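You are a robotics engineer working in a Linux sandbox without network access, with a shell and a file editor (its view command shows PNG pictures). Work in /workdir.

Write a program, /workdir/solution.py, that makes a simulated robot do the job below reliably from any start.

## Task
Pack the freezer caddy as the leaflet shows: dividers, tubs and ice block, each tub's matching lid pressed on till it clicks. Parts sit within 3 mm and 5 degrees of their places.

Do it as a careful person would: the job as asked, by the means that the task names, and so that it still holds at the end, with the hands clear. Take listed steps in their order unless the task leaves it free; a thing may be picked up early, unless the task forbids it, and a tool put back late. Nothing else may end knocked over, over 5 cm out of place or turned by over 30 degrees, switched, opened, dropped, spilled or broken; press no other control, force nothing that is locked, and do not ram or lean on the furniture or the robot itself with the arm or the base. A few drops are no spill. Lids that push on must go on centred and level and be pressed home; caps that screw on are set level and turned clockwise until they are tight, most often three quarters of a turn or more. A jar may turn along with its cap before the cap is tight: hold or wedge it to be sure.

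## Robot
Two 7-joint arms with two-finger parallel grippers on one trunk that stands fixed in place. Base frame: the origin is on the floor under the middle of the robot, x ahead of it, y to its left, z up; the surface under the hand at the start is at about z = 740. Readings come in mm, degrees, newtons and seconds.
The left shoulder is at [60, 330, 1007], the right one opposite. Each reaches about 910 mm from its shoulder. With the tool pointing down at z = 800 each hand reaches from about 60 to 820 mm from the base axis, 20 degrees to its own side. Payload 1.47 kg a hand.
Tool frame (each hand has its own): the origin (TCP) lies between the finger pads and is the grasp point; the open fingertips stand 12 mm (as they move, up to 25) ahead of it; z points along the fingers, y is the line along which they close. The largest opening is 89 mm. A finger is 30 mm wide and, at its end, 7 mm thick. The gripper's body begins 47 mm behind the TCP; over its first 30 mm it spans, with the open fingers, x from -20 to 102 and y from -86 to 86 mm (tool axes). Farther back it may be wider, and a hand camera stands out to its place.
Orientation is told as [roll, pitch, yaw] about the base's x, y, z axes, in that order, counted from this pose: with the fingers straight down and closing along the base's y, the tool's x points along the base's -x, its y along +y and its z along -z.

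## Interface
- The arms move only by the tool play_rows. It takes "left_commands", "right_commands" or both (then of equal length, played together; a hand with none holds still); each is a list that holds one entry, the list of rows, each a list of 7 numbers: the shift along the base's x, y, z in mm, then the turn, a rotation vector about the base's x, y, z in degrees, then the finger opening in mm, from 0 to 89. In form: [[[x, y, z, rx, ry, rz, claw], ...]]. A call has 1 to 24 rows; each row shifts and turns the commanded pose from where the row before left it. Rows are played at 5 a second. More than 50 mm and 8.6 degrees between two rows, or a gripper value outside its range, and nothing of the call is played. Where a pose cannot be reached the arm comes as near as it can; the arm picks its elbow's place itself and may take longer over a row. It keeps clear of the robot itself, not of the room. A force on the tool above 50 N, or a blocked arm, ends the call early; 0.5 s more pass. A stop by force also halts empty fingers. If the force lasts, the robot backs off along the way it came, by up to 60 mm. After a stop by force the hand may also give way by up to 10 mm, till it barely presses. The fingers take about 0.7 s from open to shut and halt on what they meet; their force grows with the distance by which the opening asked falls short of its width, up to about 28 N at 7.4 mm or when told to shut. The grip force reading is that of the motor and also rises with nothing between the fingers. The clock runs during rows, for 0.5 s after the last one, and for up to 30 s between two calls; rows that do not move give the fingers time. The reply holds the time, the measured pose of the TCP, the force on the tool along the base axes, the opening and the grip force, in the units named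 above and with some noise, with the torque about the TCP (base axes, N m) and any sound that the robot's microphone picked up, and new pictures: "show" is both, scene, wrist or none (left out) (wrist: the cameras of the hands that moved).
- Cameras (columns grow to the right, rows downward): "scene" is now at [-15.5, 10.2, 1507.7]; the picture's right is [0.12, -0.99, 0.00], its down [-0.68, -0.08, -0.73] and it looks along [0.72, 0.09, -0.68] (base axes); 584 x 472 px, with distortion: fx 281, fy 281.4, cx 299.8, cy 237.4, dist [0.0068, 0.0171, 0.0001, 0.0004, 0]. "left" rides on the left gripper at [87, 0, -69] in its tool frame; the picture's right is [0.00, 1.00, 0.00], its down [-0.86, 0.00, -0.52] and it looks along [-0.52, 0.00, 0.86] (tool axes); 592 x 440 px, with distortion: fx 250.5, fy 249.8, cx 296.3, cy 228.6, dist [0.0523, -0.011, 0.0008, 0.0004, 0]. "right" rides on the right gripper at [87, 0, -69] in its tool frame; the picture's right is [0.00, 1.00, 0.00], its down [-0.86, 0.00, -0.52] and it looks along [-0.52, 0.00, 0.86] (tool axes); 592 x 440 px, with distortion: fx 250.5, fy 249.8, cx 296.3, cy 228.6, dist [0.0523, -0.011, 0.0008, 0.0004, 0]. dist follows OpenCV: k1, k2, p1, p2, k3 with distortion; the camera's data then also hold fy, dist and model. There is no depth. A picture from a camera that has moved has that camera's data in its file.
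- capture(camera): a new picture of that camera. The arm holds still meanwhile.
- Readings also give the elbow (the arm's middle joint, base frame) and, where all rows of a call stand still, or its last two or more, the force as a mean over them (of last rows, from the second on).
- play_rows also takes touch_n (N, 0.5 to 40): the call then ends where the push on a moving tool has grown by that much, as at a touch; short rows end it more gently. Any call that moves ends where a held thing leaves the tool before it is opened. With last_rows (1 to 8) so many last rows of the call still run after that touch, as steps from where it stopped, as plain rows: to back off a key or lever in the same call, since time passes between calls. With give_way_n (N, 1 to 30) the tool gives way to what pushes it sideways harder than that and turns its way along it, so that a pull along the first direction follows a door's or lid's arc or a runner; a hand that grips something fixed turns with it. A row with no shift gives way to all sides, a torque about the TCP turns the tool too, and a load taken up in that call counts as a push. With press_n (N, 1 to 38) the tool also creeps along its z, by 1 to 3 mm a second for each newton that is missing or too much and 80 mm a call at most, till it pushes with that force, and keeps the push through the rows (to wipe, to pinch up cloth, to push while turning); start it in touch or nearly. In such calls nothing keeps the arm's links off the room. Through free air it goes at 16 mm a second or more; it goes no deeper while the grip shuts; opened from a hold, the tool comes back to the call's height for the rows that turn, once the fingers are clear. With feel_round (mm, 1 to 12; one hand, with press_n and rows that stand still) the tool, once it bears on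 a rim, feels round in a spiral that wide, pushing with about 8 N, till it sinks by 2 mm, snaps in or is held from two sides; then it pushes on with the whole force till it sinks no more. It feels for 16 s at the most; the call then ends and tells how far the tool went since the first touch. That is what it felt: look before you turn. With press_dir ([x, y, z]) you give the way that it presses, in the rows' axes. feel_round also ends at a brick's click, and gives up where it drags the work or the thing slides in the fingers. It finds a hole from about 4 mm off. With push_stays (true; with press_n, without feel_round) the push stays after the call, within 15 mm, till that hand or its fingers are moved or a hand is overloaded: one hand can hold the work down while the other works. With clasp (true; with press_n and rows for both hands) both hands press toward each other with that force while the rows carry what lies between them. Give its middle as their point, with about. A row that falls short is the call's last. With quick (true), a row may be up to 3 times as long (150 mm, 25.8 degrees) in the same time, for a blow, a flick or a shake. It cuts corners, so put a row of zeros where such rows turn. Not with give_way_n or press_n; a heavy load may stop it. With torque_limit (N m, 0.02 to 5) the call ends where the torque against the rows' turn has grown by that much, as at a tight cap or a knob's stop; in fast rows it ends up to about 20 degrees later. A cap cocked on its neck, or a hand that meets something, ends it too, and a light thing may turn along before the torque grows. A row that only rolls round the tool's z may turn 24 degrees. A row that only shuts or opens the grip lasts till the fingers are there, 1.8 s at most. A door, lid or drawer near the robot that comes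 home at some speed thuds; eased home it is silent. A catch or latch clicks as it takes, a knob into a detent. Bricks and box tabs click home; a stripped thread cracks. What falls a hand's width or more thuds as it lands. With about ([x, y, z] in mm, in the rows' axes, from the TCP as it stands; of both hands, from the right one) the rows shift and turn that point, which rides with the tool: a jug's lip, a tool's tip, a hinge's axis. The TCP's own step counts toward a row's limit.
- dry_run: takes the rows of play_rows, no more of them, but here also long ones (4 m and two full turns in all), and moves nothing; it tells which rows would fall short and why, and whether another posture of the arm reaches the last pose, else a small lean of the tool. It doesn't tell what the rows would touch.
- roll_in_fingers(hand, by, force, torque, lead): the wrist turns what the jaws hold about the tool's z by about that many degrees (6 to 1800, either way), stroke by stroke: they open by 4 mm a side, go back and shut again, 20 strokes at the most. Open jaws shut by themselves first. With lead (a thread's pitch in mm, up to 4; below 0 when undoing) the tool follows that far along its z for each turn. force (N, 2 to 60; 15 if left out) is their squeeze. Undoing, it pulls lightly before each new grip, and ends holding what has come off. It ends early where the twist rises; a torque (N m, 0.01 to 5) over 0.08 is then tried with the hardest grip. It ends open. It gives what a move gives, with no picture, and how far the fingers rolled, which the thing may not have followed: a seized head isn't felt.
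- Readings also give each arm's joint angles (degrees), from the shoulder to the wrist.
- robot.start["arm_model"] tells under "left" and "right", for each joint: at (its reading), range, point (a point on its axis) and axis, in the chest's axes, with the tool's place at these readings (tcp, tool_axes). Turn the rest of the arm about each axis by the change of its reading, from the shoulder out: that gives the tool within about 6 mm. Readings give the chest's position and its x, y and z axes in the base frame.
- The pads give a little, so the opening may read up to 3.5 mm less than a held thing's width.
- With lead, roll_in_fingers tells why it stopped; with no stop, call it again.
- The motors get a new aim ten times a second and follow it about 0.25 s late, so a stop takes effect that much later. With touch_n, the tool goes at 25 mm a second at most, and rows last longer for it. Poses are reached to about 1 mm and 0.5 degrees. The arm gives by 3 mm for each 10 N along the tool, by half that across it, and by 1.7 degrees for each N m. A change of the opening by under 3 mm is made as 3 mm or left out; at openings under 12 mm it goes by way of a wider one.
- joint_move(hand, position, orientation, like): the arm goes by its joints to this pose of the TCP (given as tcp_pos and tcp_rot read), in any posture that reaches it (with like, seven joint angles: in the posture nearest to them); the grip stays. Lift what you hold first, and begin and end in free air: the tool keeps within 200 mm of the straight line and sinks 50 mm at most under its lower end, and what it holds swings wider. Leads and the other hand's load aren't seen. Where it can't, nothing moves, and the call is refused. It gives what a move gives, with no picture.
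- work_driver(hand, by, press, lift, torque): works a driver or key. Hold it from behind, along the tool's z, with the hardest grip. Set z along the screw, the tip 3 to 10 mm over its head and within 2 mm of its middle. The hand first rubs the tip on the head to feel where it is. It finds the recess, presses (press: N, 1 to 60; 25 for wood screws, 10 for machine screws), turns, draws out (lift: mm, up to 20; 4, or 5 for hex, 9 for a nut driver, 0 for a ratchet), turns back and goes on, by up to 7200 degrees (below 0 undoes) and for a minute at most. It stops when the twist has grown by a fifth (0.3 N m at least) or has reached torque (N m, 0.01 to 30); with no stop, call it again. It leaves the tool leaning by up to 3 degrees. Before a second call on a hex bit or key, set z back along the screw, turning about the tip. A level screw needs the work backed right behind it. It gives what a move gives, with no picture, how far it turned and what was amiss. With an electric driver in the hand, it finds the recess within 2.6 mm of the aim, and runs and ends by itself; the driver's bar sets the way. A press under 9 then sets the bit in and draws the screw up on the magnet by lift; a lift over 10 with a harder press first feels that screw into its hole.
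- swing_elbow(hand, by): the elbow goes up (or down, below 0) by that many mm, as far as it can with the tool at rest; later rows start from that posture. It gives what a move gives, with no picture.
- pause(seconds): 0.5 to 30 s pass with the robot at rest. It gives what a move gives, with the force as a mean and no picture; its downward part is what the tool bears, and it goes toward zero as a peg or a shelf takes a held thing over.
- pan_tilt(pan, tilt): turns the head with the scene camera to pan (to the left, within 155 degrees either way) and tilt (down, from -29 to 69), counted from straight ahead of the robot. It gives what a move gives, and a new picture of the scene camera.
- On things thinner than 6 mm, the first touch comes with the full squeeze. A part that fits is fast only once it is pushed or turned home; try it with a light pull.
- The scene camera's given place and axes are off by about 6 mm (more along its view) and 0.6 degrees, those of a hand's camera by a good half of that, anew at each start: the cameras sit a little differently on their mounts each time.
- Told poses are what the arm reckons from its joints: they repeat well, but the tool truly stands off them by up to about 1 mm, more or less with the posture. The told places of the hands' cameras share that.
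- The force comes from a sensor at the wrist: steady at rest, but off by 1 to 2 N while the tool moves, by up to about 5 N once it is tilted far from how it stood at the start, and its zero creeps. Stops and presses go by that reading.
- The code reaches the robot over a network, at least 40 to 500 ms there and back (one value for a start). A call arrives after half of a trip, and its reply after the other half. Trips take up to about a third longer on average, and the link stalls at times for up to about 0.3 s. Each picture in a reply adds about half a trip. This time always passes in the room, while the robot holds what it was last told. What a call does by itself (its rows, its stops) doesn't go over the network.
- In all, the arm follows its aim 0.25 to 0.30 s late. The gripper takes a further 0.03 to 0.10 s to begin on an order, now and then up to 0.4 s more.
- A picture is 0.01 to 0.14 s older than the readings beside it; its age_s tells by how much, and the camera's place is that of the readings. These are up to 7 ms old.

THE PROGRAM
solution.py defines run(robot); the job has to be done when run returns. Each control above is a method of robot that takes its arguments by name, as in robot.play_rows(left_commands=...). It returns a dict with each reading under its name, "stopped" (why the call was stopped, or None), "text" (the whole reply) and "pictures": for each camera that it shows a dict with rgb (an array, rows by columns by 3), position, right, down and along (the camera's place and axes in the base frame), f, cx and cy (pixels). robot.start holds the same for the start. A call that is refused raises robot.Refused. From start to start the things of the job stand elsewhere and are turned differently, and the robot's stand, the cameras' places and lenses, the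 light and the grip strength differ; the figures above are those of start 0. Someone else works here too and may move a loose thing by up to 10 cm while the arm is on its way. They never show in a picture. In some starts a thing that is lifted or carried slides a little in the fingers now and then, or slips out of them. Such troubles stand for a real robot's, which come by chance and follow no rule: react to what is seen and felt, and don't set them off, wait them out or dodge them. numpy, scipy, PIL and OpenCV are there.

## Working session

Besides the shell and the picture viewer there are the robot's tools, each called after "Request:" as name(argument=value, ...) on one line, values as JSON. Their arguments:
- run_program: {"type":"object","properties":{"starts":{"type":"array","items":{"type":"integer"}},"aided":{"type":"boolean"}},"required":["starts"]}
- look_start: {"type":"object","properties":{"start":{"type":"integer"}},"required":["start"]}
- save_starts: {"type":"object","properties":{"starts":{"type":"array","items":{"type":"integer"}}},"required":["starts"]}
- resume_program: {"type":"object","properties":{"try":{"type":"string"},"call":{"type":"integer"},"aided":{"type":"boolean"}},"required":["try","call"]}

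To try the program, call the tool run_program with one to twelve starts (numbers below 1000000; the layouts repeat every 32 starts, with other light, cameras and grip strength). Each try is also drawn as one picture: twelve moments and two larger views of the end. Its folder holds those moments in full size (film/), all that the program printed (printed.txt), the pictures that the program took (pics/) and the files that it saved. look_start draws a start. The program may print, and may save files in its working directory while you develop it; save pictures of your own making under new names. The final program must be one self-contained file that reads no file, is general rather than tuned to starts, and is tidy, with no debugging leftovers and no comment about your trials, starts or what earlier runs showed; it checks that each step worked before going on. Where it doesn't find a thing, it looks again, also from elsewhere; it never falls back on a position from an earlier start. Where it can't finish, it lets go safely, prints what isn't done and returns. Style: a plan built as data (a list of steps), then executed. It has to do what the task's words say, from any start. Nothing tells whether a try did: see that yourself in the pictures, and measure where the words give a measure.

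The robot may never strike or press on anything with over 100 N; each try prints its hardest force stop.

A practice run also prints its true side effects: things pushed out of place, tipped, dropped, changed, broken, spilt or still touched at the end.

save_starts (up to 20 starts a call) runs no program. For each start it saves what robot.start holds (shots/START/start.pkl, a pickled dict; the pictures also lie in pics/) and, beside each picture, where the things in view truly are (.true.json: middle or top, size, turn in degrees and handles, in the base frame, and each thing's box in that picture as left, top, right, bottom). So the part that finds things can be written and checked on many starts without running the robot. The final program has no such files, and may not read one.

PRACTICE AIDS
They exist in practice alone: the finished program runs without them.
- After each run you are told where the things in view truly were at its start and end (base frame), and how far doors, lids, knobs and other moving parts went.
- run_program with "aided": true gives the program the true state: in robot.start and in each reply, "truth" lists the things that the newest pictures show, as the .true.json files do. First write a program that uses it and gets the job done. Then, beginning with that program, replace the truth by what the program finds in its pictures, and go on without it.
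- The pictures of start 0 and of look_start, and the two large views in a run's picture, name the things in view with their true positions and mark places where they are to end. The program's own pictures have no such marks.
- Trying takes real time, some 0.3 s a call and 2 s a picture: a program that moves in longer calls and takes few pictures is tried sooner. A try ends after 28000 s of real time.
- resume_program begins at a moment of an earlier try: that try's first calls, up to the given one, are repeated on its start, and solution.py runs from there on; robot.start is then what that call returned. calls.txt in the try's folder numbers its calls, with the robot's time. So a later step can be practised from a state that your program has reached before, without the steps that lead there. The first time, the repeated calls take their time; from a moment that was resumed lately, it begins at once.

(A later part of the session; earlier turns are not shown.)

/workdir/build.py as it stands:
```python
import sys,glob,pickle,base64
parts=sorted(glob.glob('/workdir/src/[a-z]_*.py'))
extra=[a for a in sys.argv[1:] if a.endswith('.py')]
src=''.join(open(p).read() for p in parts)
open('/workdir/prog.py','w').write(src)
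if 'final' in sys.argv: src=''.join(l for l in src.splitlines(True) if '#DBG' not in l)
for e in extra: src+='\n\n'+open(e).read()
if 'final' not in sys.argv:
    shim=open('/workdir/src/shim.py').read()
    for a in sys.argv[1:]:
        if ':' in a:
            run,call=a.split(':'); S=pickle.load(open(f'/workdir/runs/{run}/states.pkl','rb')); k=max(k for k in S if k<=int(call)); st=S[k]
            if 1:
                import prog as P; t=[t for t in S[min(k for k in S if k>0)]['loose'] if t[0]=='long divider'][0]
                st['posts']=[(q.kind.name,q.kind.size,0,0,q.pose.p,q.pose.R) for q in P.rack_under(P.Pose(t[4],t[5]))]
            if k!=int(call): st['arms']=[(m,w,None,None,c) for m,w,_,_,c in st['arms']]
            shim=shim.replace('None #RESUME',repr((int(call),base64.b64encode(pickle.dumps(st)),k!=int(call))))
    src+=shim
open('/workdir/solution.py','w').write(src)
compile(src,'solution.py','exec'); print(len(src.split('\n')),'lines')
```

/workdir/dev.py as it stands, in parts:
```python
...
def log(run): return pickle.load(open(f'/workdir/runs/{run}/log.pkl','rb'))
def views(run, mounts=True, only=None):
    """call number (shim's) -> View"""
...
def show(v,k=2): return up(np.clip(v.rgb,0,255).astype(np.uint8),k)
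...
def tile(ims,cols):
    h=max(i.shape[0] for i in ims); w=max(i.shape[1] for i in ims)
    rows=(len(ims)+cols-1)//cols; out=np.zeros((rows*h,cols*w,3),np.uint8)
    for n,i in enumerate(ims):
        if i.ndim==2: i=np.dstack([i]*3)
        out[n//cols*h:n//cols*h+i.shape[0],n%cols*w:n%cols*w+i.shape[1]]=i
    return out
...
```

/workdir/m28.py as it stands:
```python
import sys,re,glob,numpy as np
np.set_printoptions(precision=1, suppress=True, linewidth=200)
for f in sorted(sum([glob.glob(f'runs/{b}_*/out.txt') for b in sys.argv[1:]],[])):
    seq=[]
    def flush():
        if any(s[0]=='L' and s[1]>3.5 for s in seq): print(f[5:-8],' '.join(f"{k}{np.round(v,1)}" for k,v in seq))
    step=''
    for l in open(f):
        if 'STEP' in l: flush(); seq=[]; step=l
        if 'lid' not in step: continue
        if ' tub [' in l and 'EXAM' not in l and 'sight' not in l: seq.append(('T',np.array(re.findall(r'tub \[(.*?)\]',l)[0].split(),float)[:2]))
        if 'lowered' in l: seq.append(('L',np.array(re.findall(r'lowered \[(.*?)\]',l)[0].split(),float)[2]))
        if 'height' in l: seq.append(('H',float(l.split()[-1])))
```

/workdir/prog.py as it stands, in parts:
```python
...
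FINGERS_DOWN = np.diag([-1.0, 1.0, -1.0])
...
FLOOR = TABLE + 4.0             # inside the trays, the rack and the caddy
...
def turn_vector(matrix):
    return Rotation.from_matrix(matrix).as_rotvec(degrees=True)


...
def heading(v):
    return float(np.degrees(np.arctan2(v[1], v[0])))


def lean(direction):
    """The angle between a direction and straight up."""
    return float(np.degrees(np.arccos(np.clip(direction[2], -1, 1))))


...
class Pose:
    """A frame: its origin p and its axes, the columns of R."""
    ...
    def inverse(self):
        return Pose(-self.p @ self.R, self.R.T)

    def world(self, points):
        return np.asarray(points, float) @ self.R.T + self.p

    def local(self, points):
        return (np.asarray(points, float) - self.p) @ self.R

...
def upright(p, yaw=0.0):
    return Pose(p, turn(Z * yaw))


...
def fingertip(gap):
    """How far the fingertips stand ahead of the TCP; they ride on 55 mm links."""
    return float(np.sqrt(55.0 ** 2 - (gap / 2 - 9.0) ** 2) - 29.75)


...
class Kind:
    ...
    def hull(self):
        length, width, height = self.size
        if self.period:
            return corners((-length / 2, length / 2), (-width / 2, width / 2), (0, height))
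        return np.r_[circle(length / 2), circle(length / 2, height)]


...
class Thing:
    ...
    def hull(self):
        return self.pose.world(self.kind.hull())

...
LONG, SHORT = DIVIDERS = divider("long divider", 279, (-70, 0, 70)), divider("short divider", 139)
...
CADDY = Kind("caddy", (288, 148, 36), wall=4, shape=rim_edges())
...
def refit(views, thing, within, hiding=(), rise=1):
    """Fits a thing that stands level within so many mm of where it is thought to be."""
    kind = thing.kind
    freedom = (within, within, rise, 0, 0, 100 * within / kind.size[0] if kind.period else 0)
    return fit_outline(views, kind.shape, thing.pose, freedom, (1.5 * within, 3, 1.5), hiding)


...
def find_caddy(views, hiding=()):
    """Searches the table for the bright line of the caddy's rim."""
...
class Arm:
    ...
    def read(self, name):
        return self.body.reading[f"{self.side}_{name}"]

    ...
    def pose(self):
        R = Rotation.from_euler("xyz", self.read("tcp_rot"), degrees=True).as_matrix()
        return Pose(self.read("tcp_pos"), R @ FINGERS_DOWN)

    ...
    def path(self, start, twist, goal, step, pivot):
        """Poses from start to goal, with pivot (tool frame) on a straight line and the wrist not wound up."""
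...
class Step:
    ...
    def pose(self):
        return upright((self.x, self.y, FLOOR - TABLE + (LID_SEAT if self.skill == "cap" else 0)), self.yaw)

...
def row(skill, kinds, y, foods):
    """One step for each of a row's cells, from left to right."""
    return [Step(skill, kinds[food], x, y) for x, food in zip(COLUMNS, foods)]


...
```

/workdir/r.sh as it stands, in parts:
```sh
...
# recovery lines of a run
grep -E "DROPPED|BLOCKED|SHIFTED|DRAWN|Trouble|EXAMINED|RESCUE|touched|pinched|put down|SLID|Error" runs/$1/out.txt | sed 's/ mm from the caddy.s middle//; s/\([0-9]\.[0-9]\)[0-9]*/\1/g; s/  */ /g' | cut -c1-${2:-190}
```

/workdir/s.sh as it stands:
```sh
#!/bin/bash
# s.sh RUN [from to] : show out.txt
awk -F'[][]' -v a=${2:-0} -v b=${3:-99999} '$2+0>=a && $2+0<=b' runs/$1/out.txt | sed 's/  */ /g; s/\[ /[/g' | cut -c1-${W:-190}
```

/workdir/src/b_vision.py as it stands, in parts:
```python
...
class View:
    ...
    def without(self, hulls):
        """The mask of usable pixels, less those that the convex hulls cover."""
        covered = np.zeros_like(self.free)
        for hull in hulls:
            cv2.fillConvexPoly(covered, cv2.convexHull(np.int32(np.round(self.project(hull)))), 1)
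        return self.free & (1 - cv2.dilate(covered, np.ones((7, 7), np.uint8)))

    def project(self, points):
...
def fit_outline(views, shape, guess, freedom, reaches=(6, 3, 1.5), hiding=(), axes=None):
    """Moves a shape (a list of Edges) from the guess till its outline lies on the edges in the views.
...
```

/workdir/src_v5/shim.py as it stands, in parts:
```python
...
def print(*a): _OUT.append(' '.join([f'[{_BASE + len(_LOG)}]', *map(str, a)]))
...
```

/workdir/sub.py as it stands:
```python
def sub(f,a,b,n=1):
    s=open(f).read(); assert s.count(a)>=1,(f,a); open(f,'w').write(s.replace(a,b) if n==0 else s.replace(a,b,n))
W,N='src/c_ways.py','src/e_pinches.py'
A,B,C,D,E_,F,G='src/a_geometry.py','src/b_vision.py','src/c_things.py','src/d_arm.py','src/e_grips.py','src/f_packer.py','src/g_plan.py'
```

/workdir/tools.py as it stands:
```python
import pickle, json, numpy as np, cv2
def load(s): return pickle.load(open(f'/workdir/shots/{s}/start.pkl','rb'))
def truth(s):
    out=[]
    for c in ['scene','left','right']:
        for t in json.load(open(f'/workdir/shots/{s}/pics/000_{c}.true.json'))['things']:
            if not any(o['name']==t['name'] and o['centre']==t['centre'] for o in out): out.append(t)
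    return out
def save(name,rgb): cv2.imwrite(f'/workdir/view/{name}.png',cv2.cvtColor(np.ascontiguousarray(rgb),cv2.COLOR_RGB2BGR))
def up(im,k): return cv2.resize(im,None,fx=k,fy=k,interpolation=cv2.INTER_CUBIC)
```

```bash
cd /workdir; for r in runs/028_*; do echo "== $r"; grep -E "Trouble|SLID|RESCUE" $r/out.txt | sed 's/ mm from the caddy.s middle//' | cut -c1-150; done; python3 m28.py 028 2>&1 | tail -12; ls runs/028_start55 runs/028_start55/film
```

```text
== runs/028_start44
[178] Trouble with the tomato tub at -105, 35: the left arm was stopped in row 5 (left hand): the held thing left the tool; the commanded pose is now 
[216]    SLID
[231] Trouble with the tomato tub at -35, 35: the left arm was stopped in row 5 (left hand): the held thing left the tool; the commanded pose is now t
[381]    SLID
== runs/028_start45
== runs/028_start46
[107] Trouble with the long divider at 0, 0: the long divider does not go into its place
[271] Trouble with the tomato tub at -35, 35: the left arm was stopped in row 4 (left hand): the held thing left the tool; the commanded pose is now t
== runs/028_start47
[256]    SLID
== runs/028_start48
[173] Trouble with the short divider at 70, 0: the short divider does not lie in the fingers as it should
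[241]    SLID
== runs/028_start49
[235] Trouble with the red lid at -105, 35: the fingers met something beside the red lid
== runs/028_start50
== runs/028_start51
[287]    SLID
[446] Trouble with the green lid at -35, -35: the right arm was stopped in row 5 (right hand): the held thing left the tool; the commanded pose is now
[487] Trouble with the green lid at -35, -35: the right arm was stopped in row 5 (right hand): the held thing left the tool; the commanded pose is now
== runs/028_start52
== runs/028_start53
[125] Trouble with the short divider at 0, 0: the left arm was stopped in row 4 (left hand): the held thing left the tool; the commanded pose is now t
== runs/028_start54
== runs/028_start55
[400] Trouble with the green lid at -105, -35: the green lid is not where it was
[492]    SLID
028_start44 T[-0.2 -0.3] L5.5 T[-1.4 -1.3] L1.6 H-1.1
028_start45 T[-0.2  1.9] L5.7 T[-1.1  2.2] L1.5 H-0.3
028_start48 T[1.3 0.7] L5.9 T[1.9 0.5] L2.1 H-0.2
028_start48 T[-0.8 -0. ] L5.3 T[-0.4  0.4] L1.1 H-0.4
028_start49 T[0.1 1. ] L4.6 T[0.2 1. ] L0.1 H1.6
028_start50 T[-1.4  0.7] L5.4 T[-2.  1.] L1.3 H-0.1
028_start51 T[-0.8 -0.9] L4.5 T[-1.3 -2.1] L0.9 H-0.7
028_start51 T[ 0.7 -0.7] L4.7 T[-0.4 -1.4] L4.5 H-0.8
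028_start51 T[1.5 0. ] L6.0 T[ 1.6 -1.2] L1.3 H-0.8
028_start52 T[0.9 0.9] L5.9 T[0.5 1.3] L1.3 H-0.3
028_start55 T[0.3 0.5] L5.3 T[1.9 1.2] L1.2 H1.1
028_start55 T[0.1 0.7] L5.9 T[1.  1.4] L0.9 H-0.1
runs/028_start55:
calls.txt
film
film.png
log.pkl
out.txt
pics
printed.txt
solution.py
states.pkl

runs/028_start55/film:
00_0s.png
01_40s.png
02_88s.png
03_121s.png
04_182s.png
05_255s.png
06_353s.png
07_489s.png
08_674s.png
09_791s.png
10_929s.png
11_1069s.png
```

View /workdir/runs/028_start55/film.png

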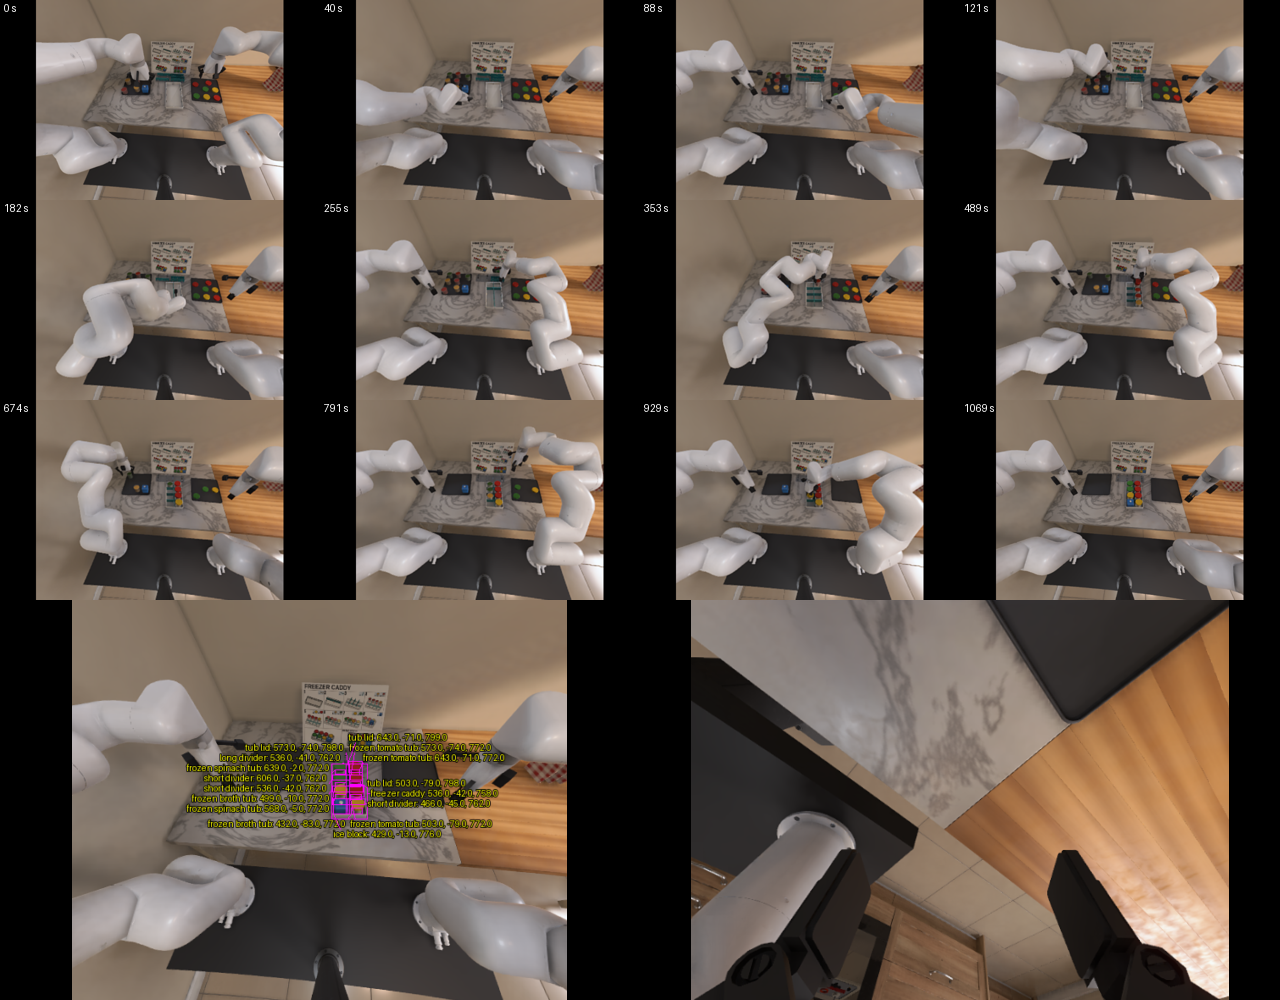

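```bash
cd /workdir && W=150 ./s.sh 028_start46 60 150 | grep -v "^.*elbow" | head -60; echo; W=150 ./s.sh 028_start48 160 200 | head -24; echo;  W=150 ./s.sh 028_start49 228 262 | head -14
```

```text
[66] survey [478.06 109.8 740. ] -10.903813685468549 19 2 []
[67] take left cost 0.9 at [745.94 99.84 744. ] tilt [-2. -0. 0.] 90.04438097142429
[69] spot [-0.94 0.38 0.14 0.08] 0.82 51
[72] spot [-0.23 0.34 0.59 -0.04] 0.91 42
[73] gripped 3.9 24.9 [-1. 0.7 0.8] [-0.48 -0.2 -0.38]
[77] in hand [-1.1 0.77 -0.41 0. 0. 0.1 ] 0.83 38
[77] caddy [0. 0. 0. 0.] 0.0 0 [4. 4. 1.39]
[81] in hand [-0.74 0.44 -0.44 0. 0. 0.05] 0.88 38
[82] lowered [0.16 -0.57 30.27] [0.18 -0.14 0.19] [-0.6 0. 0.3]
[85] in hand [-0.54 0.18 -0.51 0. 0. 0.06] 0.75 33
[85] caddy [0. 0. 0. 0.] 0.0 0 [4. 4. 1.39]
[89] in hand [0.29 -0.69 -0.44 0. 0. -0.03] 0.82 36
[90] lowered [0.87 -0.15 29.97] [-0.06 0.22 0.18] [-0.7 0.5 0.2]
[93] in hand [-0.14 -0.07 -0.48 0. 0. -0.01] 0.68 30
[93] caddy [0. 0. 0. 0.] 0.0 0 [4. 4. 1.39]
[97] in hand [0.15 0.49 -0.41 0. 0. -0.05] 0.88 38
[98] lowered [-0.32 -0.13 30.27] [0.2 -0.04 0.18] [-0.6 -0.1 0.4]
[101] in hand [-0.23 -0.32 -0.49 0. 0. 0.04] 0.75 33
[101] caddy [0. 0. 0. 0.] 0.0 0 [4. 4. 1.39]
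[105] in hand [0.34 -0.02 -0.38 0. 0. -0. ] 0.84 37
[106] lowered [0.62 0.21 30.08] [-0.2 0.04 0.22] [-0.4 0.1 1. ]
[107] Trouble with the long divider at 0, 0 mm from the caddy's middle: the long divider does not go into its place
[110] put down [360. -180. 740.] [-0.17 -0.27 0.88] [-0.5 0.5 1.2]
[130] sighting long divider [350. -280. 744.] 0.55
[130] sighting long divider [350. -116. 744.] 0.55
[130] sighting long divider [402. -192. 814.] 0.47
[140] sighting long divider [362. -204. 764.] 0.29
[140] sighting long divider [362. -280. 754.] 0.29
[140] silhouette 0.69 0.88 [361.67 -176.72 758.25] 1
[140] outline [0.23 -0.07 0.82 -0.54 -0.1 0. ] 0.84 630 4
[140] marks [4.95 -4.95]
[140] level [361.54 -176.92 739.54] 0.92 335
[140] EXAMINED long divider [361.54 -176.92 758. ] 0 True []
[140] survey [478.45 109.62 740. ] -10.902810057999034 19 2 []
[142] take left cost 0.5 at [361.54 -176.92 740. ] tilt [0. 0. 0.] 89.96347814777388
[144] spot [-1.73 1.11 -0.16 0. ] 0.92 97
[147] spot [0.45 0.08 -0.43 0.01] 0.95 75
[148] gripped 3.9 25.9 [-0.4 -0.1 0. ] [0.31 0.04 -0.2 ]

[161] in hand [-0. -0.07 -0.35 0. 0. 0.04] 0.63 26
[161] caddy [0.22 0.21 -1.33 0.1 ] 0.98 338 [0.09 0.06 0.04]
[163] in hand [-0.01 0.1 -0.06 0. 0. -0.01] 0.45 20
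[164] lowered [-0.68 0.19 40.2 ] [-0.09 -0.11 0.12] [0. -0.4 0. ]
[167] in hand [-0.02 -0.02 -0.36 0. 0. 0.09] 0.51 21
[167] caddy [-0.01 0.25 -1.46 -0.01] 0.98 341 [0.09 0.06 0.04]
[169] in hand [-0. 0.04 -0.35 0. 0. 0.16] 0.45 19
[170] lowered [0.81 0.73 39.3 ] [-0.11 0.19 -0.02] [-0.2 -0.4 0.2]
[173] in hand [-0. -0.1 -0.39 0. 0. 0.06] 0.38 16
[173] Trouble with the short divider at 70, 0 mm from the caddy's middle: the short divider does not lie in the fingers as it should
[176] put down [360. 0. 740.] [0.03 -0.87 25.9 ] [0.5 -0.9 -0.3]
[196] sighting short divider [342. 24. 744.] 0.61
[196] sighting short divider [370. -44. 754.] 0.51
[196] sighting short divider [414. 32. 834.] 0.38

[231] caddy [0.1 0.42 -0.18 -0.08] 0.97 292 [0.09 0.07 0.04]
[231] OFF [-0.37 -0.21 -0.72 0. ] 0.97 62
[231] STEP 8 the red lid at -105, 35 mm from the caddy's middle
[231] take left cost 0.6 at [582.69 -155.21 744. ] tilt [-0. 5. 0.] 115.0
[233] spot [0.1 -0.56 0.2 0. ] 1.0 64
[235] Trouble with the red lid at -105, 35 mm from the caddy's middle: the fingers met something beside the red lid
[253] sighting red lid [558. -176. 744.] 0.85
[253] sighting red lid [570. -104. 854.] 0.33
[253] sighting red lid [570. -252. 854.] 0.21
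[262] sighting red lid [558. -176. 754.] 0.79
[262] sighting red lid [542. -256. 854.] 0.14
[262] sighting red lid [626. -208. 854.] 0.11
[262] silhouette 0.97 0.55 [557.49 -176.64 749.4 ] 177
[262] outline [0.07 -0.17 -0.29 -2.02 -1.85 0. ] 1.00 262 4
```

```bash
cd /workdir && cat m29.py; python3 m29.py 028_start46:77 028_start46:79 028_start46:81 028_start46:85; W=150 ./s.sh 028_start46 148 175 | head -20; sed -n 74,84p runs/028_start46/calls.txt | cut -c1-160
```

```text
import sys
from dev import *
ims=[]
for a in sys.argv[1:]:
    run,c=a.split(':'); v=views(run,only=[int(c)])[int(c)]; ims.append(show(v,1))
save('a',tile(ims,min(3,len(ims))))
[148] gripped 3.9 25.9 [-0.4 -0.1 0. ] [0.31 0.04 -0.2 ]
[152] in hand [0.51 1.18 -0.22 0. 0. -0.02] 0.9 38
[152] caddy [0. 0. 0. 0.] 0.0 0 [4. 4. 1.39]
[156] in hand [0.63 -0.31 -0.2 0. 0. -0. ] 0.95 39
[157] lowered [0.5 -0.32 -0.3 ] [-0.08 0.12 0.13] [-0.4 0. 0.9]
[162] tips True [0.26 -0.2 -0.21] [0. 0. 0.] 169.2204316656123
[164] pressed 2 [0.5 -0.4 0. ] [-3.8 1.7 10.3]
[165] height -0.3
[168] caddy [0.91 -0.32 -1.02 0.2 ] 0.82 225 [0.4 0.08 0.06]
[168] OFF [1.07 0.32 -0.29 -0.02] 0.89 82
[168] STEP 1 the short divider at -70, 0 mm from the caddy's middle
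[169] take right cost 0.4 at [673.86 21.99 744. ] tilt [0. 10. 0.] -90.05806363610694
[171] spot [1.29 0.06 -0.64 0.16] 1.0 76
[174] spot [-0.12 0.16 -0.71 -0.01] 1.0 76
[175] gripped 3.9 26.1 [0.2 0.2 0. ] [-0.45 -0.47 -0.43]
74 170.8 s play_rows
75 172.8 s play_rows
76 176.4 s play_rows
77 176.8 s capture
78 179.0 s play_rows
79 179.3 s capture
80 183.7 s play_rows
81 184.2 s capture
82 186.5 s play_rows
83 188.8 s play_rows
84 190.8 s play_rows
```

View /workdir/view/a.png

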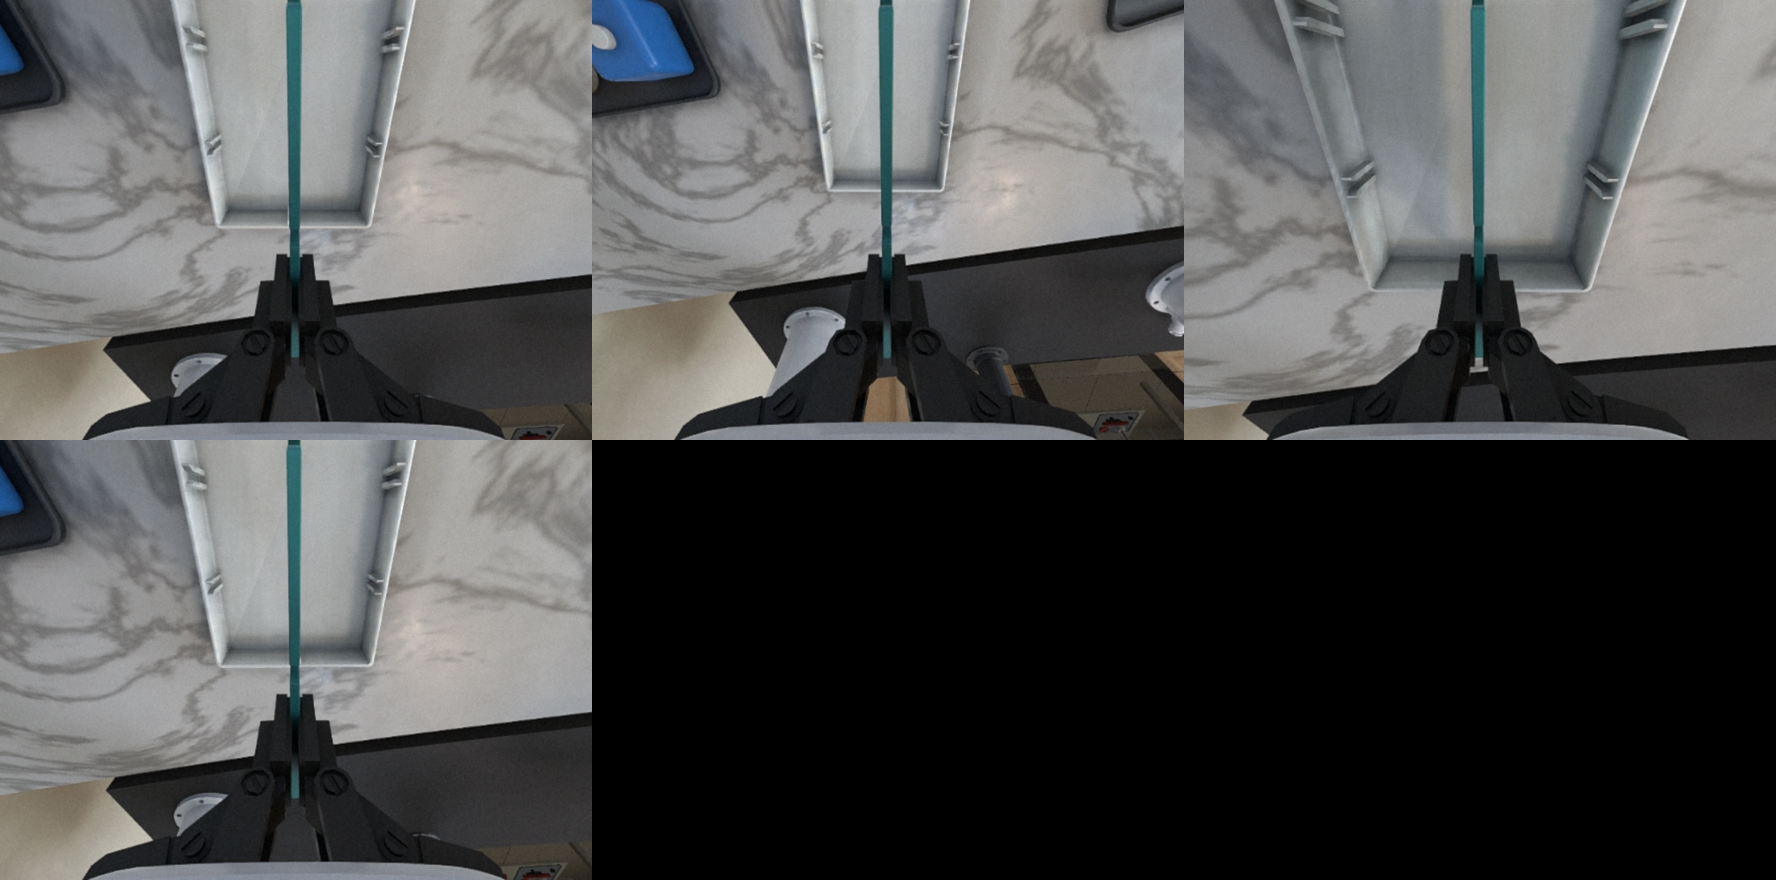

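```bash
cd /workdir && grep -c "caddy \[0. 0. 0. 0.\]" runs/02[2568]_*/out.txt | grep -v ":0" ; grep -h -A0 "lowered" runs/02[2568]_*/out.txt | wc -l
for r in runs/02[258]_*; do awk '/STEP 0/{f=1} /STEP 1 /{f=0} f&&/lowered/{gsub(/[][]/," "); printf "%s ", $5} END{print ""}' $r/out.txt | sed "s|^|$r |"; done | awk 'NF>2 || $2>3' ; cat dev.py | head -50
```

```text
runs/026_start110/out.txt:1
runs/028_start46/out.txt:5
1491
runs/028_start46 30.27 29.97 30.27 30.08 -0.3 
runs/028_start48 13.45 
import pickle, glob, json, os, numpy as np, cv2
import prog as P
from prog import *
from tools import save, up
np.set_printoptions(precision=2, suppress=True, linewidth=200)
def log(run): return pickle.load(open(f'/workdir/runs/{run}/log.pkl','rb'))
def views(run, mounts=True, only=None):
    """call number (shim's) -> View"""
    L=log(run); files=sorted([f for f in glob.glob(f'/workdir/runs/{run}/pics/*.png') if not os.path.basename(f).startswith('000')], key=lambda f:int(os.path.basename(f).split('_')[0]))
    caps=[]; acc={}
    for i,(n,k,e) in enumerate(L):
        acc={**acc,**e}
        if e['pictures']: caps.append((i+1,k,acc))
        acc={a:b for a,b in acc.items() if a!='view'}
    last={}
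    for i,k,e in caps:
        if 'view' in e: last[e['view'][0]]=e['view'][1:]
    out={}; files=files[len(files)-len(caps):]
    for (i,k,e),f in zip(caps,files):
        if only is not None and i not in only: continue
        side=k['camera']; assert side in f
        pic=dict(e['pictures'][side]); pic['rgb']=cv2.imread(f)[...,::-1]
        R=Rotation.from_euler("xyz", e[side+"_tcp_rot"], degrees=True).as_matrix()
        v=View(pic,Pose(e[side+'_tcp_pos'],R@FINGERS_DOWN),e[side+'_finger_gap'],*last[side])
        v.n=i; v.side=side; v.truth=e.get('truth'); v.file=f
        out[i]=v
    return out
def show(v,k=2): return up(np.clip(v.rgb,0,255).astype(np.uint8),k)
def dots(im,px,k,col=(255,0,255),r=1):
    for p in np.reshape(px,(-1,2)): cv2.circle(im,tuple(np.int32(np.round(((p+0.5)*k-0.5)*16))),r*16,col,-1,cv2.LINE_AA,4)
def draw(im,v,shape,pose,k,col=(255,0,255)):
    for e in shape:
        pts,_,_=e.outline(pose.local(v.camera.p))
        if len(pts):
            px=v.project(pose.world(pts)); px=px[(np.abs(px)<2000).all(1)]; dots(im,px,k,col)
def tile(ims,cols):
    h=max(i.shape[0] for i in ims); w=max(i.shape[1] for i in ims)
    rows=(len(ims)+cols-1)//cols; out=np.zeros((rows*h,cols*w,3),np.uint8)
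    for n,i in enumerate(ims):
        if i.ndim==2: i=np.dstack([i]*3)
        out[n//cols*h:n//cols*h+i.shape[0],n%cols*w:n%cols*w+i.shape[1]]=i
    return out
def surveys(s):
    V=list(views(f'007_start{s}').values())
    return [v for v in V if v.side=='left'][-3:],[v for v in V if v.side=='right'][-3:]
```

```bash
cd /workdir && python3 - <<'EOF'
from sub import *
sub(B,'''        for hull in hulls:
            cv2.fillConvexPoly(covered, cv2.convexHull(np.int32(np.round(self.project(hull)))), 1)
        return self.free & (1 - cv2.dilate(covered, np.ones((7, 7), np.uint8)))
''','''        for hull in filter(len, map(self.in_front, hulls)):
            cv2.fillConvexPoly(covered, cv2.convexHull(np.int32(np.round(self.project(hull)))), 1)
        return self.free & (1 - cv2.dilate(covered, np.ones((7, 7), np.uint8)))

    def in_front(self, hull, nearest=15.0):
        """The part of a convex hull that lies before the camera."""
        depth = self.camera.local(hull)[:, 2:] - nearest
        front = depth[:, 0] > 0
        a, depth_a, b, depth_b = hull[front, None], depth[front, None], hull[~front], depth[~front]
        return np.r_[hull[front], ((a * depth_b - b * depth_a) / (depth_b - depth_a)).reshape(-1, 3)]
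''')
EOF
python3 build.py >/dev/null; cat > m30.py <<'EOF'
from dev import *
run='028_start46'; V=views(run,only=[77,79,81,85,87,89,152,154,156,168]); L=log(run)
cad=Thing(CADDY,upright((478.06,109.8,740),-10.9))
for n,v in V.items():
    if n==168: continue
    # divider guess: under the tool
    best=None
    for sh in (105,-105):
        g=upright([*(v.tool.p[:2]+sh*v.tool.R[:2,0]), v.tool.p[2]-17-fingertip(4)],heading(v.tool.R[:,0]))
        f=fit_outline([v],LONG.shape,g,(3,1.5,0.5,0,0,1.5),(4,2,1.5))
        if best is None or f.count>best.count: best=f
    hid=[Thing(LONG,best.pose).hull()]
    c=refit([v],cad,4,hid)
    print(n,'caddy',c.pose.p,round(c.pose.yaw,2),round(c.support,2),c.doubt[:3],'div in tool',v.tool.local(best.pose.p),best.count,best.doubt[0].round(2),'div in caddy',c.pose.local(best.pose.p))
for a,b in ((77,79),(85,87),(152,154)):
    f=find_caddy([V[a],V[b]]); print(a,f.pose.p,f.pose.yaw,f.support)
for i in (81,82,89,90,156,157): print(i,L[i-1][2]['left_tcp_pos'])
EOF
python3 m30.py
```

```text
77 caddy [478.57 110.37 738.84] -10.77 0.79 [0.21 0.12 0.23] div in tool [105.84   0.49  42.17] 39 0.37 div in caddy [ -0.38  -0.55 128.2 ]
79 caddy [478.53 110.06 739.07] -11.0 0.92 [0.25 0.13 0.38] div in tool [106.96   0.56  42.32] 33 0.35 div in caddy [  1.22  -0.9  218.41]
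81 caddy [478.01 110.51 739.19] -10.84 0.77 [0.21 0.09 0.1 ] div in tool [106.41   1.02  42.56] 38 0.35 div in caddy [ 1.11  0.59 44.82]
85 caddy [478.39 110.08 738.71] -10.76 0.79 [0.2  0.11 0.23] div in tool [107.32   0.95  42.13] 34 0.35 div in caddy [  0.46  -0.43 127.97]
87 caddy [478.49 110.07 738.95] -10.88 0.91 [0.26 0.13 0.38] div in tool [106.95   0.5   42.26] 33 0.35 div in caddy [  0.02  -0.07 218.01]
89 caddy [478.39 110.56 739.29] -10.91 0.86 [0.2  0.09 0.09] div in tool [106.95   0.32  42.07] 36 0.35 div in caddy [-0.08 -0.41 44.96]
152 caddy [478.45 109.95 738.64] -10.8 0.78 [0.21 0.12 0.23] div in tool [104.66   1.31  41.47] 38 0.38 div in caddy [ -0.57  -1.22 128.73]
154 caddy [478.82 109.77 738.91] -10.98 0.92 [0.24 0.13 0.38] div in tool [104.26   1.21  41.37] 39 0.38 div in caddy [ -0.92  -1.75 218.67]
156 caddy [478.05 110.3  738.86] -10.85 0.74 [0.21 0.09 0.1 ] div in tool [103.76   0.85  41.97] 39 0.37 div in caddy [-0.05  0.1  45.98]
77 [478.44 110.27 738.77] 169.1483614487873 0.8478260869565217
85 [478.39 110.08 738.71] 169.1945930919829 0.8391304347826087
152 [478.54 109.9  738.68] 169.14239941409488 0.8369565217391305Traceback (most recent call last):
  File "/workdir/m30.py", line 17, in <module>
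    for i in (81,82,89,90,156,157): print(i,L[i-1][2]['left_tcp_pos'])
                                            ~~~~~~~~~^^^^^^^^^^^^^^^^
KeyError: 'left_tcp_pos'
```

```bash
cd /workdir && cat > m31.py <<'EOF'
from dev import *
import re,sys
for b in sys.argv[1:]:
  for r in sorted(glob.glob(f'runs/{b}_*')):
    run=os.path.basename(r); L=log(run); out=open(r+'/out.txt').read().splitlines(); step=None; res=[]
    for l in out:
        m=re.match(r'\[(\d+)\] +STEP (\d+)',l)
        if m: step=int(m[2])
        m=re.match(r'\[(\d+)\] +lowered \[(.*?)\]',l)
        if m and step is not None and step<4:
            n=int(m[1]); h=float(m[2].split()[2])
            k=max(i for i in range(n) if L[i][0]=='capture'); T=L[k][2].get('truth') or []
            cad=[t for t in T if 'caddy' in t['name']]; dv=[t for t in T if 'divider' in t['name'] and t['centre'][2]>790]
            if not cad or not dv: continue
            side=L[k][1]['camera']; p0=np.array(L[k-1][2][side+'_tcp_pos']); p1=np.array(L[n-1][2][side+'_tcp_pos'])
            if step==0 and not res: pass
            yaw=cad[0].get('turn',cad[0].get('yaw'))
            c=upright(cad[0]['centre'],yaw); d=c.local(np.array(dv[0]['centre'])+(p1-p0)*(1,1,0))
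            along=d[0] if step==0 else d[1]
            res.append('%s%+.1f/%.0f'%('L' if step==0 else 's',along,h))
    print(run,*res)
EOF
python3 - <<'EOF'
import pickle
L=pickle.load(open('/workdir/runs/025_start112/log.pkl','rb'))
print([e['truth'][:2] for n,k,e in L if e.get('truth')][30])
EOF
python3 m31.py 025
```

```text
[{'name': 'freezer caddy', 'centre': [553.0, 2.0, 758.0], 'size': [288.0, 148.0, 36.0], 'yaw': -87.0, 'tilt': 0, 'foot_top_z': [740.0, 776.0]}, {'name': 'long divider', 'centre': [794.0, -14.0, 762.0], 'size': [279.0, 4.0, 36.0], 'yaw': -91.0, 'tilt': 0, 'foot_top_z': [744.0, 780.0]}]
025_start112 L+0.9/0 s+0.3/0 s+0.7/0 s+0.9/-0
025_start113 L+0.4/0 s+0.4/0 s-1.3/-0 s-0.5/0
025_start114 L+0.4/0 s+0.6/0 s-0.0/-0 s-0.0/-0
025_start115 L+0.8/0 s-0.5/0 s+0.1/-0 s+0.9/0
025_start116 L+0.3/-1 s+0.2/-0 s-0.1/0 s+0.9/-0
025_start117 L-0.0/-0 s-0.7/0 s-0.4/-0 s+0.3/-0
025_start118 L-0.8/-0 s+0.2/-0 s+0.1/-0 s+0.8/0
025_start119 L+0.0/0 s+0.3/0 s+0.2/0 s-0.1/-0
025_start120 L-1.1/-0 s+0.2/0 s-0.5/-0 s+0.0/0
025_start121 L+0.1/-0 s+0.7/-0 s+0.6/0 s-1.1/-0
025_start122 L-1.6/1 s+0.9/-0 s+0.5/0
025_start123 L-0.4/-0 s-1.8/-0 s-1.2/0 s+0.4/0
```

```bash
cd /workdir && cat > m32.py <<'EOF'
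from dev import *
run='028_start46'; L=log(run); V=views(run,only=[69,72,81,89,147,156])
for n,v in V.items(): print(n,v.tool.p,turn_vector(v.tool.R@FINGERS_DOWN), v.gap)
print(L[69-1][2]['view'])
ims=[show(V[n],2)[0:620,480:700] for n in (72,81,89,147,156)]
save('a',tile(ims,5))
EOF
python3 m32.py
```

```text
69 [742.4 182.2 843.3] [-1.41 -1.58 90.29] 88.9
72 [743.5 203.7 785.3] [-1.34 -1.65 89.89] 23.8
81 [374.7 131.7 826.2] [ -0.32  -0.27 169.2 ] 3.9
89 [373.5 131.5 826.5] [  0.16   0.13 168.7 ] 3.9
147 [360.9 -73.  782.5] [-0.08  0.08 90.1 ] 23.8
156 [376.2 130.4 826.8] [  0.01   0.15 169.4 ] 3.9
('left', array([ 0.3 ,  1.99, -2.34, -0.09,  0.33,  0.07]), array([1.02, 1.  , 0.98], dtype=float32))
```

View /workdir/view/a.png

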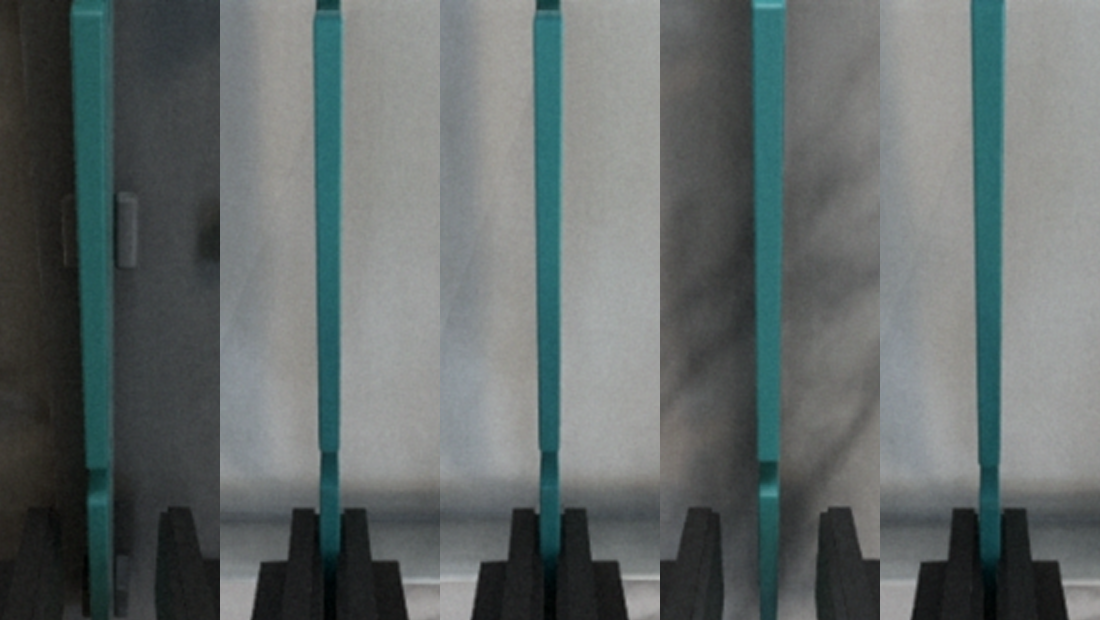

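```bash
cd /workdir && cat > m33.py <<'EOF'
from dev import *
import re,sys
for b in sys.argv[1:]:
  for r in sorted(glob.glob(f'runs/{b}_*')):
    run=os.path.basename(r); out=open(r+'/out.txt').read().splitlines(); calls=[]; take=None
    for l in out:
        if 'STEP 1 ' in l or 'Trouble' in l: break
        m=re.match(r'\[(\d+)\] +(spot|in hand)',l)
        if m: calls.append((int(m[1]),m[2]))
    sp=[n for n,k in calls if k=='spot']; ih=[n for n,k in calls if k=='in hand'][:2]
    if len(sp)<2 or len(ih)<2: continue
    V=views(run,only=[sp[1]]+ih); v0=V[sp[1]]
    S=pickle.load(open(r+'/states.pkl','rb')); t=[t for t in S[min(k for k in S if k>0)]['loose'] if t[0]=='long divider'][0]
    f0=refit([v0],Thing(LONG,Pose(t[4],t[5])),3); p0=upright([*f0.pose.p[:2],FLOOR],f0.pose.yaw)
    rel=v0.tool.inverse()@p0; row=[]
    for n in ih:
        v=V[n]; g=v.tool@rel; g=upright(g.p,g.yaw); pads=upright(v.tool.world(Z*15),heading(v.tool.R[:,1])-90)
        for fz in (0.5,3):
            f=fit_outline([v],LONG.shape,g,(3,1.5,fz,0,0,1.5),(4,2,1.5),axes=pads)
            row.append('%5.1f %5.1f (%2d)'%(f.change[0],f.change[2],f.count))
    print(run[-3:],'%4.0f %2.0f'%(abs(rel.p[0]),lean(-v0.tool.R[:,2])),' | '.join(row))
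EOF
python3 m33.py 028 022
```

```text
t44   78 31  -2.4   0.1 (65) |  -2.3  -1.7 (67) |  -2.0   0.0 (68) |  -2.0  -0.1 (68)
t45  100 12  -0.2  -0.7 (49) |  -0.4  -1.4 (46) |  -0.1  -1.0 (45) |  -0.4  -2.1 (47)
t46  105  2  -1.3  -0.2 (38) |   1.6  -5.0 (40) |  -1.9  -0.5 (37) |   1.1  -5.7 (40)
t47   79 31  -0.5  -0.2 (64) |  -0.8  -4.8 (65) |  -0.5  -0.2 (63) |  -0.8  -4.5 (65)
t48   79 31   0.3  -0.1 (54) |   0.3  -3.6 (59) |   0.7  -0.3 (58) |   0.5  -5.5 (63)
t49   99 10  -0.4  -0.5 (46) |  -0.5  -0.7 (46) |  -0.2  -0.6 (46) |  -0.3  -1.0 (46)
t50   80 30  -0.0  -0.9 (63) |  -0.5  -2.2 (65) |   0.2  -1.2 (64) |  -0.1  -2.3 (69)
t51   79 31  -0.3  -0.1 (64) |  -0.4  -0.2 (63) |  -0.3   0.1 (64) |  -0.2   0.2 (64)
t52   79 31   0.4  -0.6 (62) |   0.2  -1.2 (61) |  -0.1  -0.6 (66) |  -0.3  -1.2 (65)
t53   90 21  -0.8  -0.8 (48) |  -1.2  -1.8 (50) |  -0.4  -0.7 (51) |  -0.4  -1.0 (51)
t54   99 10  -0.1  -0.9 (50) |  -0.1  -1.1 (51) |   0.1  -1.1 (48) |   0.0  -1.6 (47)
t55   79 31   0.4  -0.4 (58) |   0.7  -2.9 (63) |   0.0  -0.5 (59) |   0.3  -2.1 (62)
t33   91 21  -0.7  -0.4 (52) |  -0.7  -0.6 (52) |  -0.5  -0.2 (52) |  -0.4  -1.7 (54)
t34  100 13  -1.9  -0.0 (47) |  -0.8  -3.4 (49) |  -1.2  -0.1 (49) |  -1.2  -0.3 (49)
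t35   79 30   0.8  -0.4 (63) |   0.2  -1.4 (65) |   0.1  -1.0 (69) |  -0.8  -2.6 (70)
t36  101 11  -0.6  -0.6 (42) |  -0.1  -1.4 (42) |  -0.3  -0.3 (43) |  -0.1  -0.6 (43)
t37   78 30   0.1  -0.7 (64) |  -0.1  -3.3 (67) |   0.2  -0.7 (63) |   0.0  -3.3 (68)
t38   99 10  -1.3  -0.6 (46) |  -0.3  -1.8 (50) |  -1.0  -0.5 (48) |  -0.5  -1.1 (50)
t39  100 10   0.0  -0.6 (44) |   0.4  -1.7 (44) |   0.4  -0.5 (41) |   0.8  -1.3 (41)
t40   79 30  -1.0  -0.2 (60) |  -1.6  -3.5 (67) |  -0.8  -0.6 (62) |  -1.1  -2.8 (68)
t41  100 10   0.2  -0.2 (45) |   0.8  -1.8 (49) |   0.4  -0.2 (43) |   0.9  -1.6 (46)
t42   31 10  -0.9  -0.7 (49) |   1.3  -7.4 (57) |  -1.3  -0.6 (60) |  -0.6  -1.9 (57)
t43   79 30  -0.6  -0.4 (58) |  -0.8  -1.9 (65) |  -0.9  -0.5 (61) |  -0.8  -1.8 (66)
```

```bash
cd /workdir && python3 build.py
```

```text
1897 lines
```

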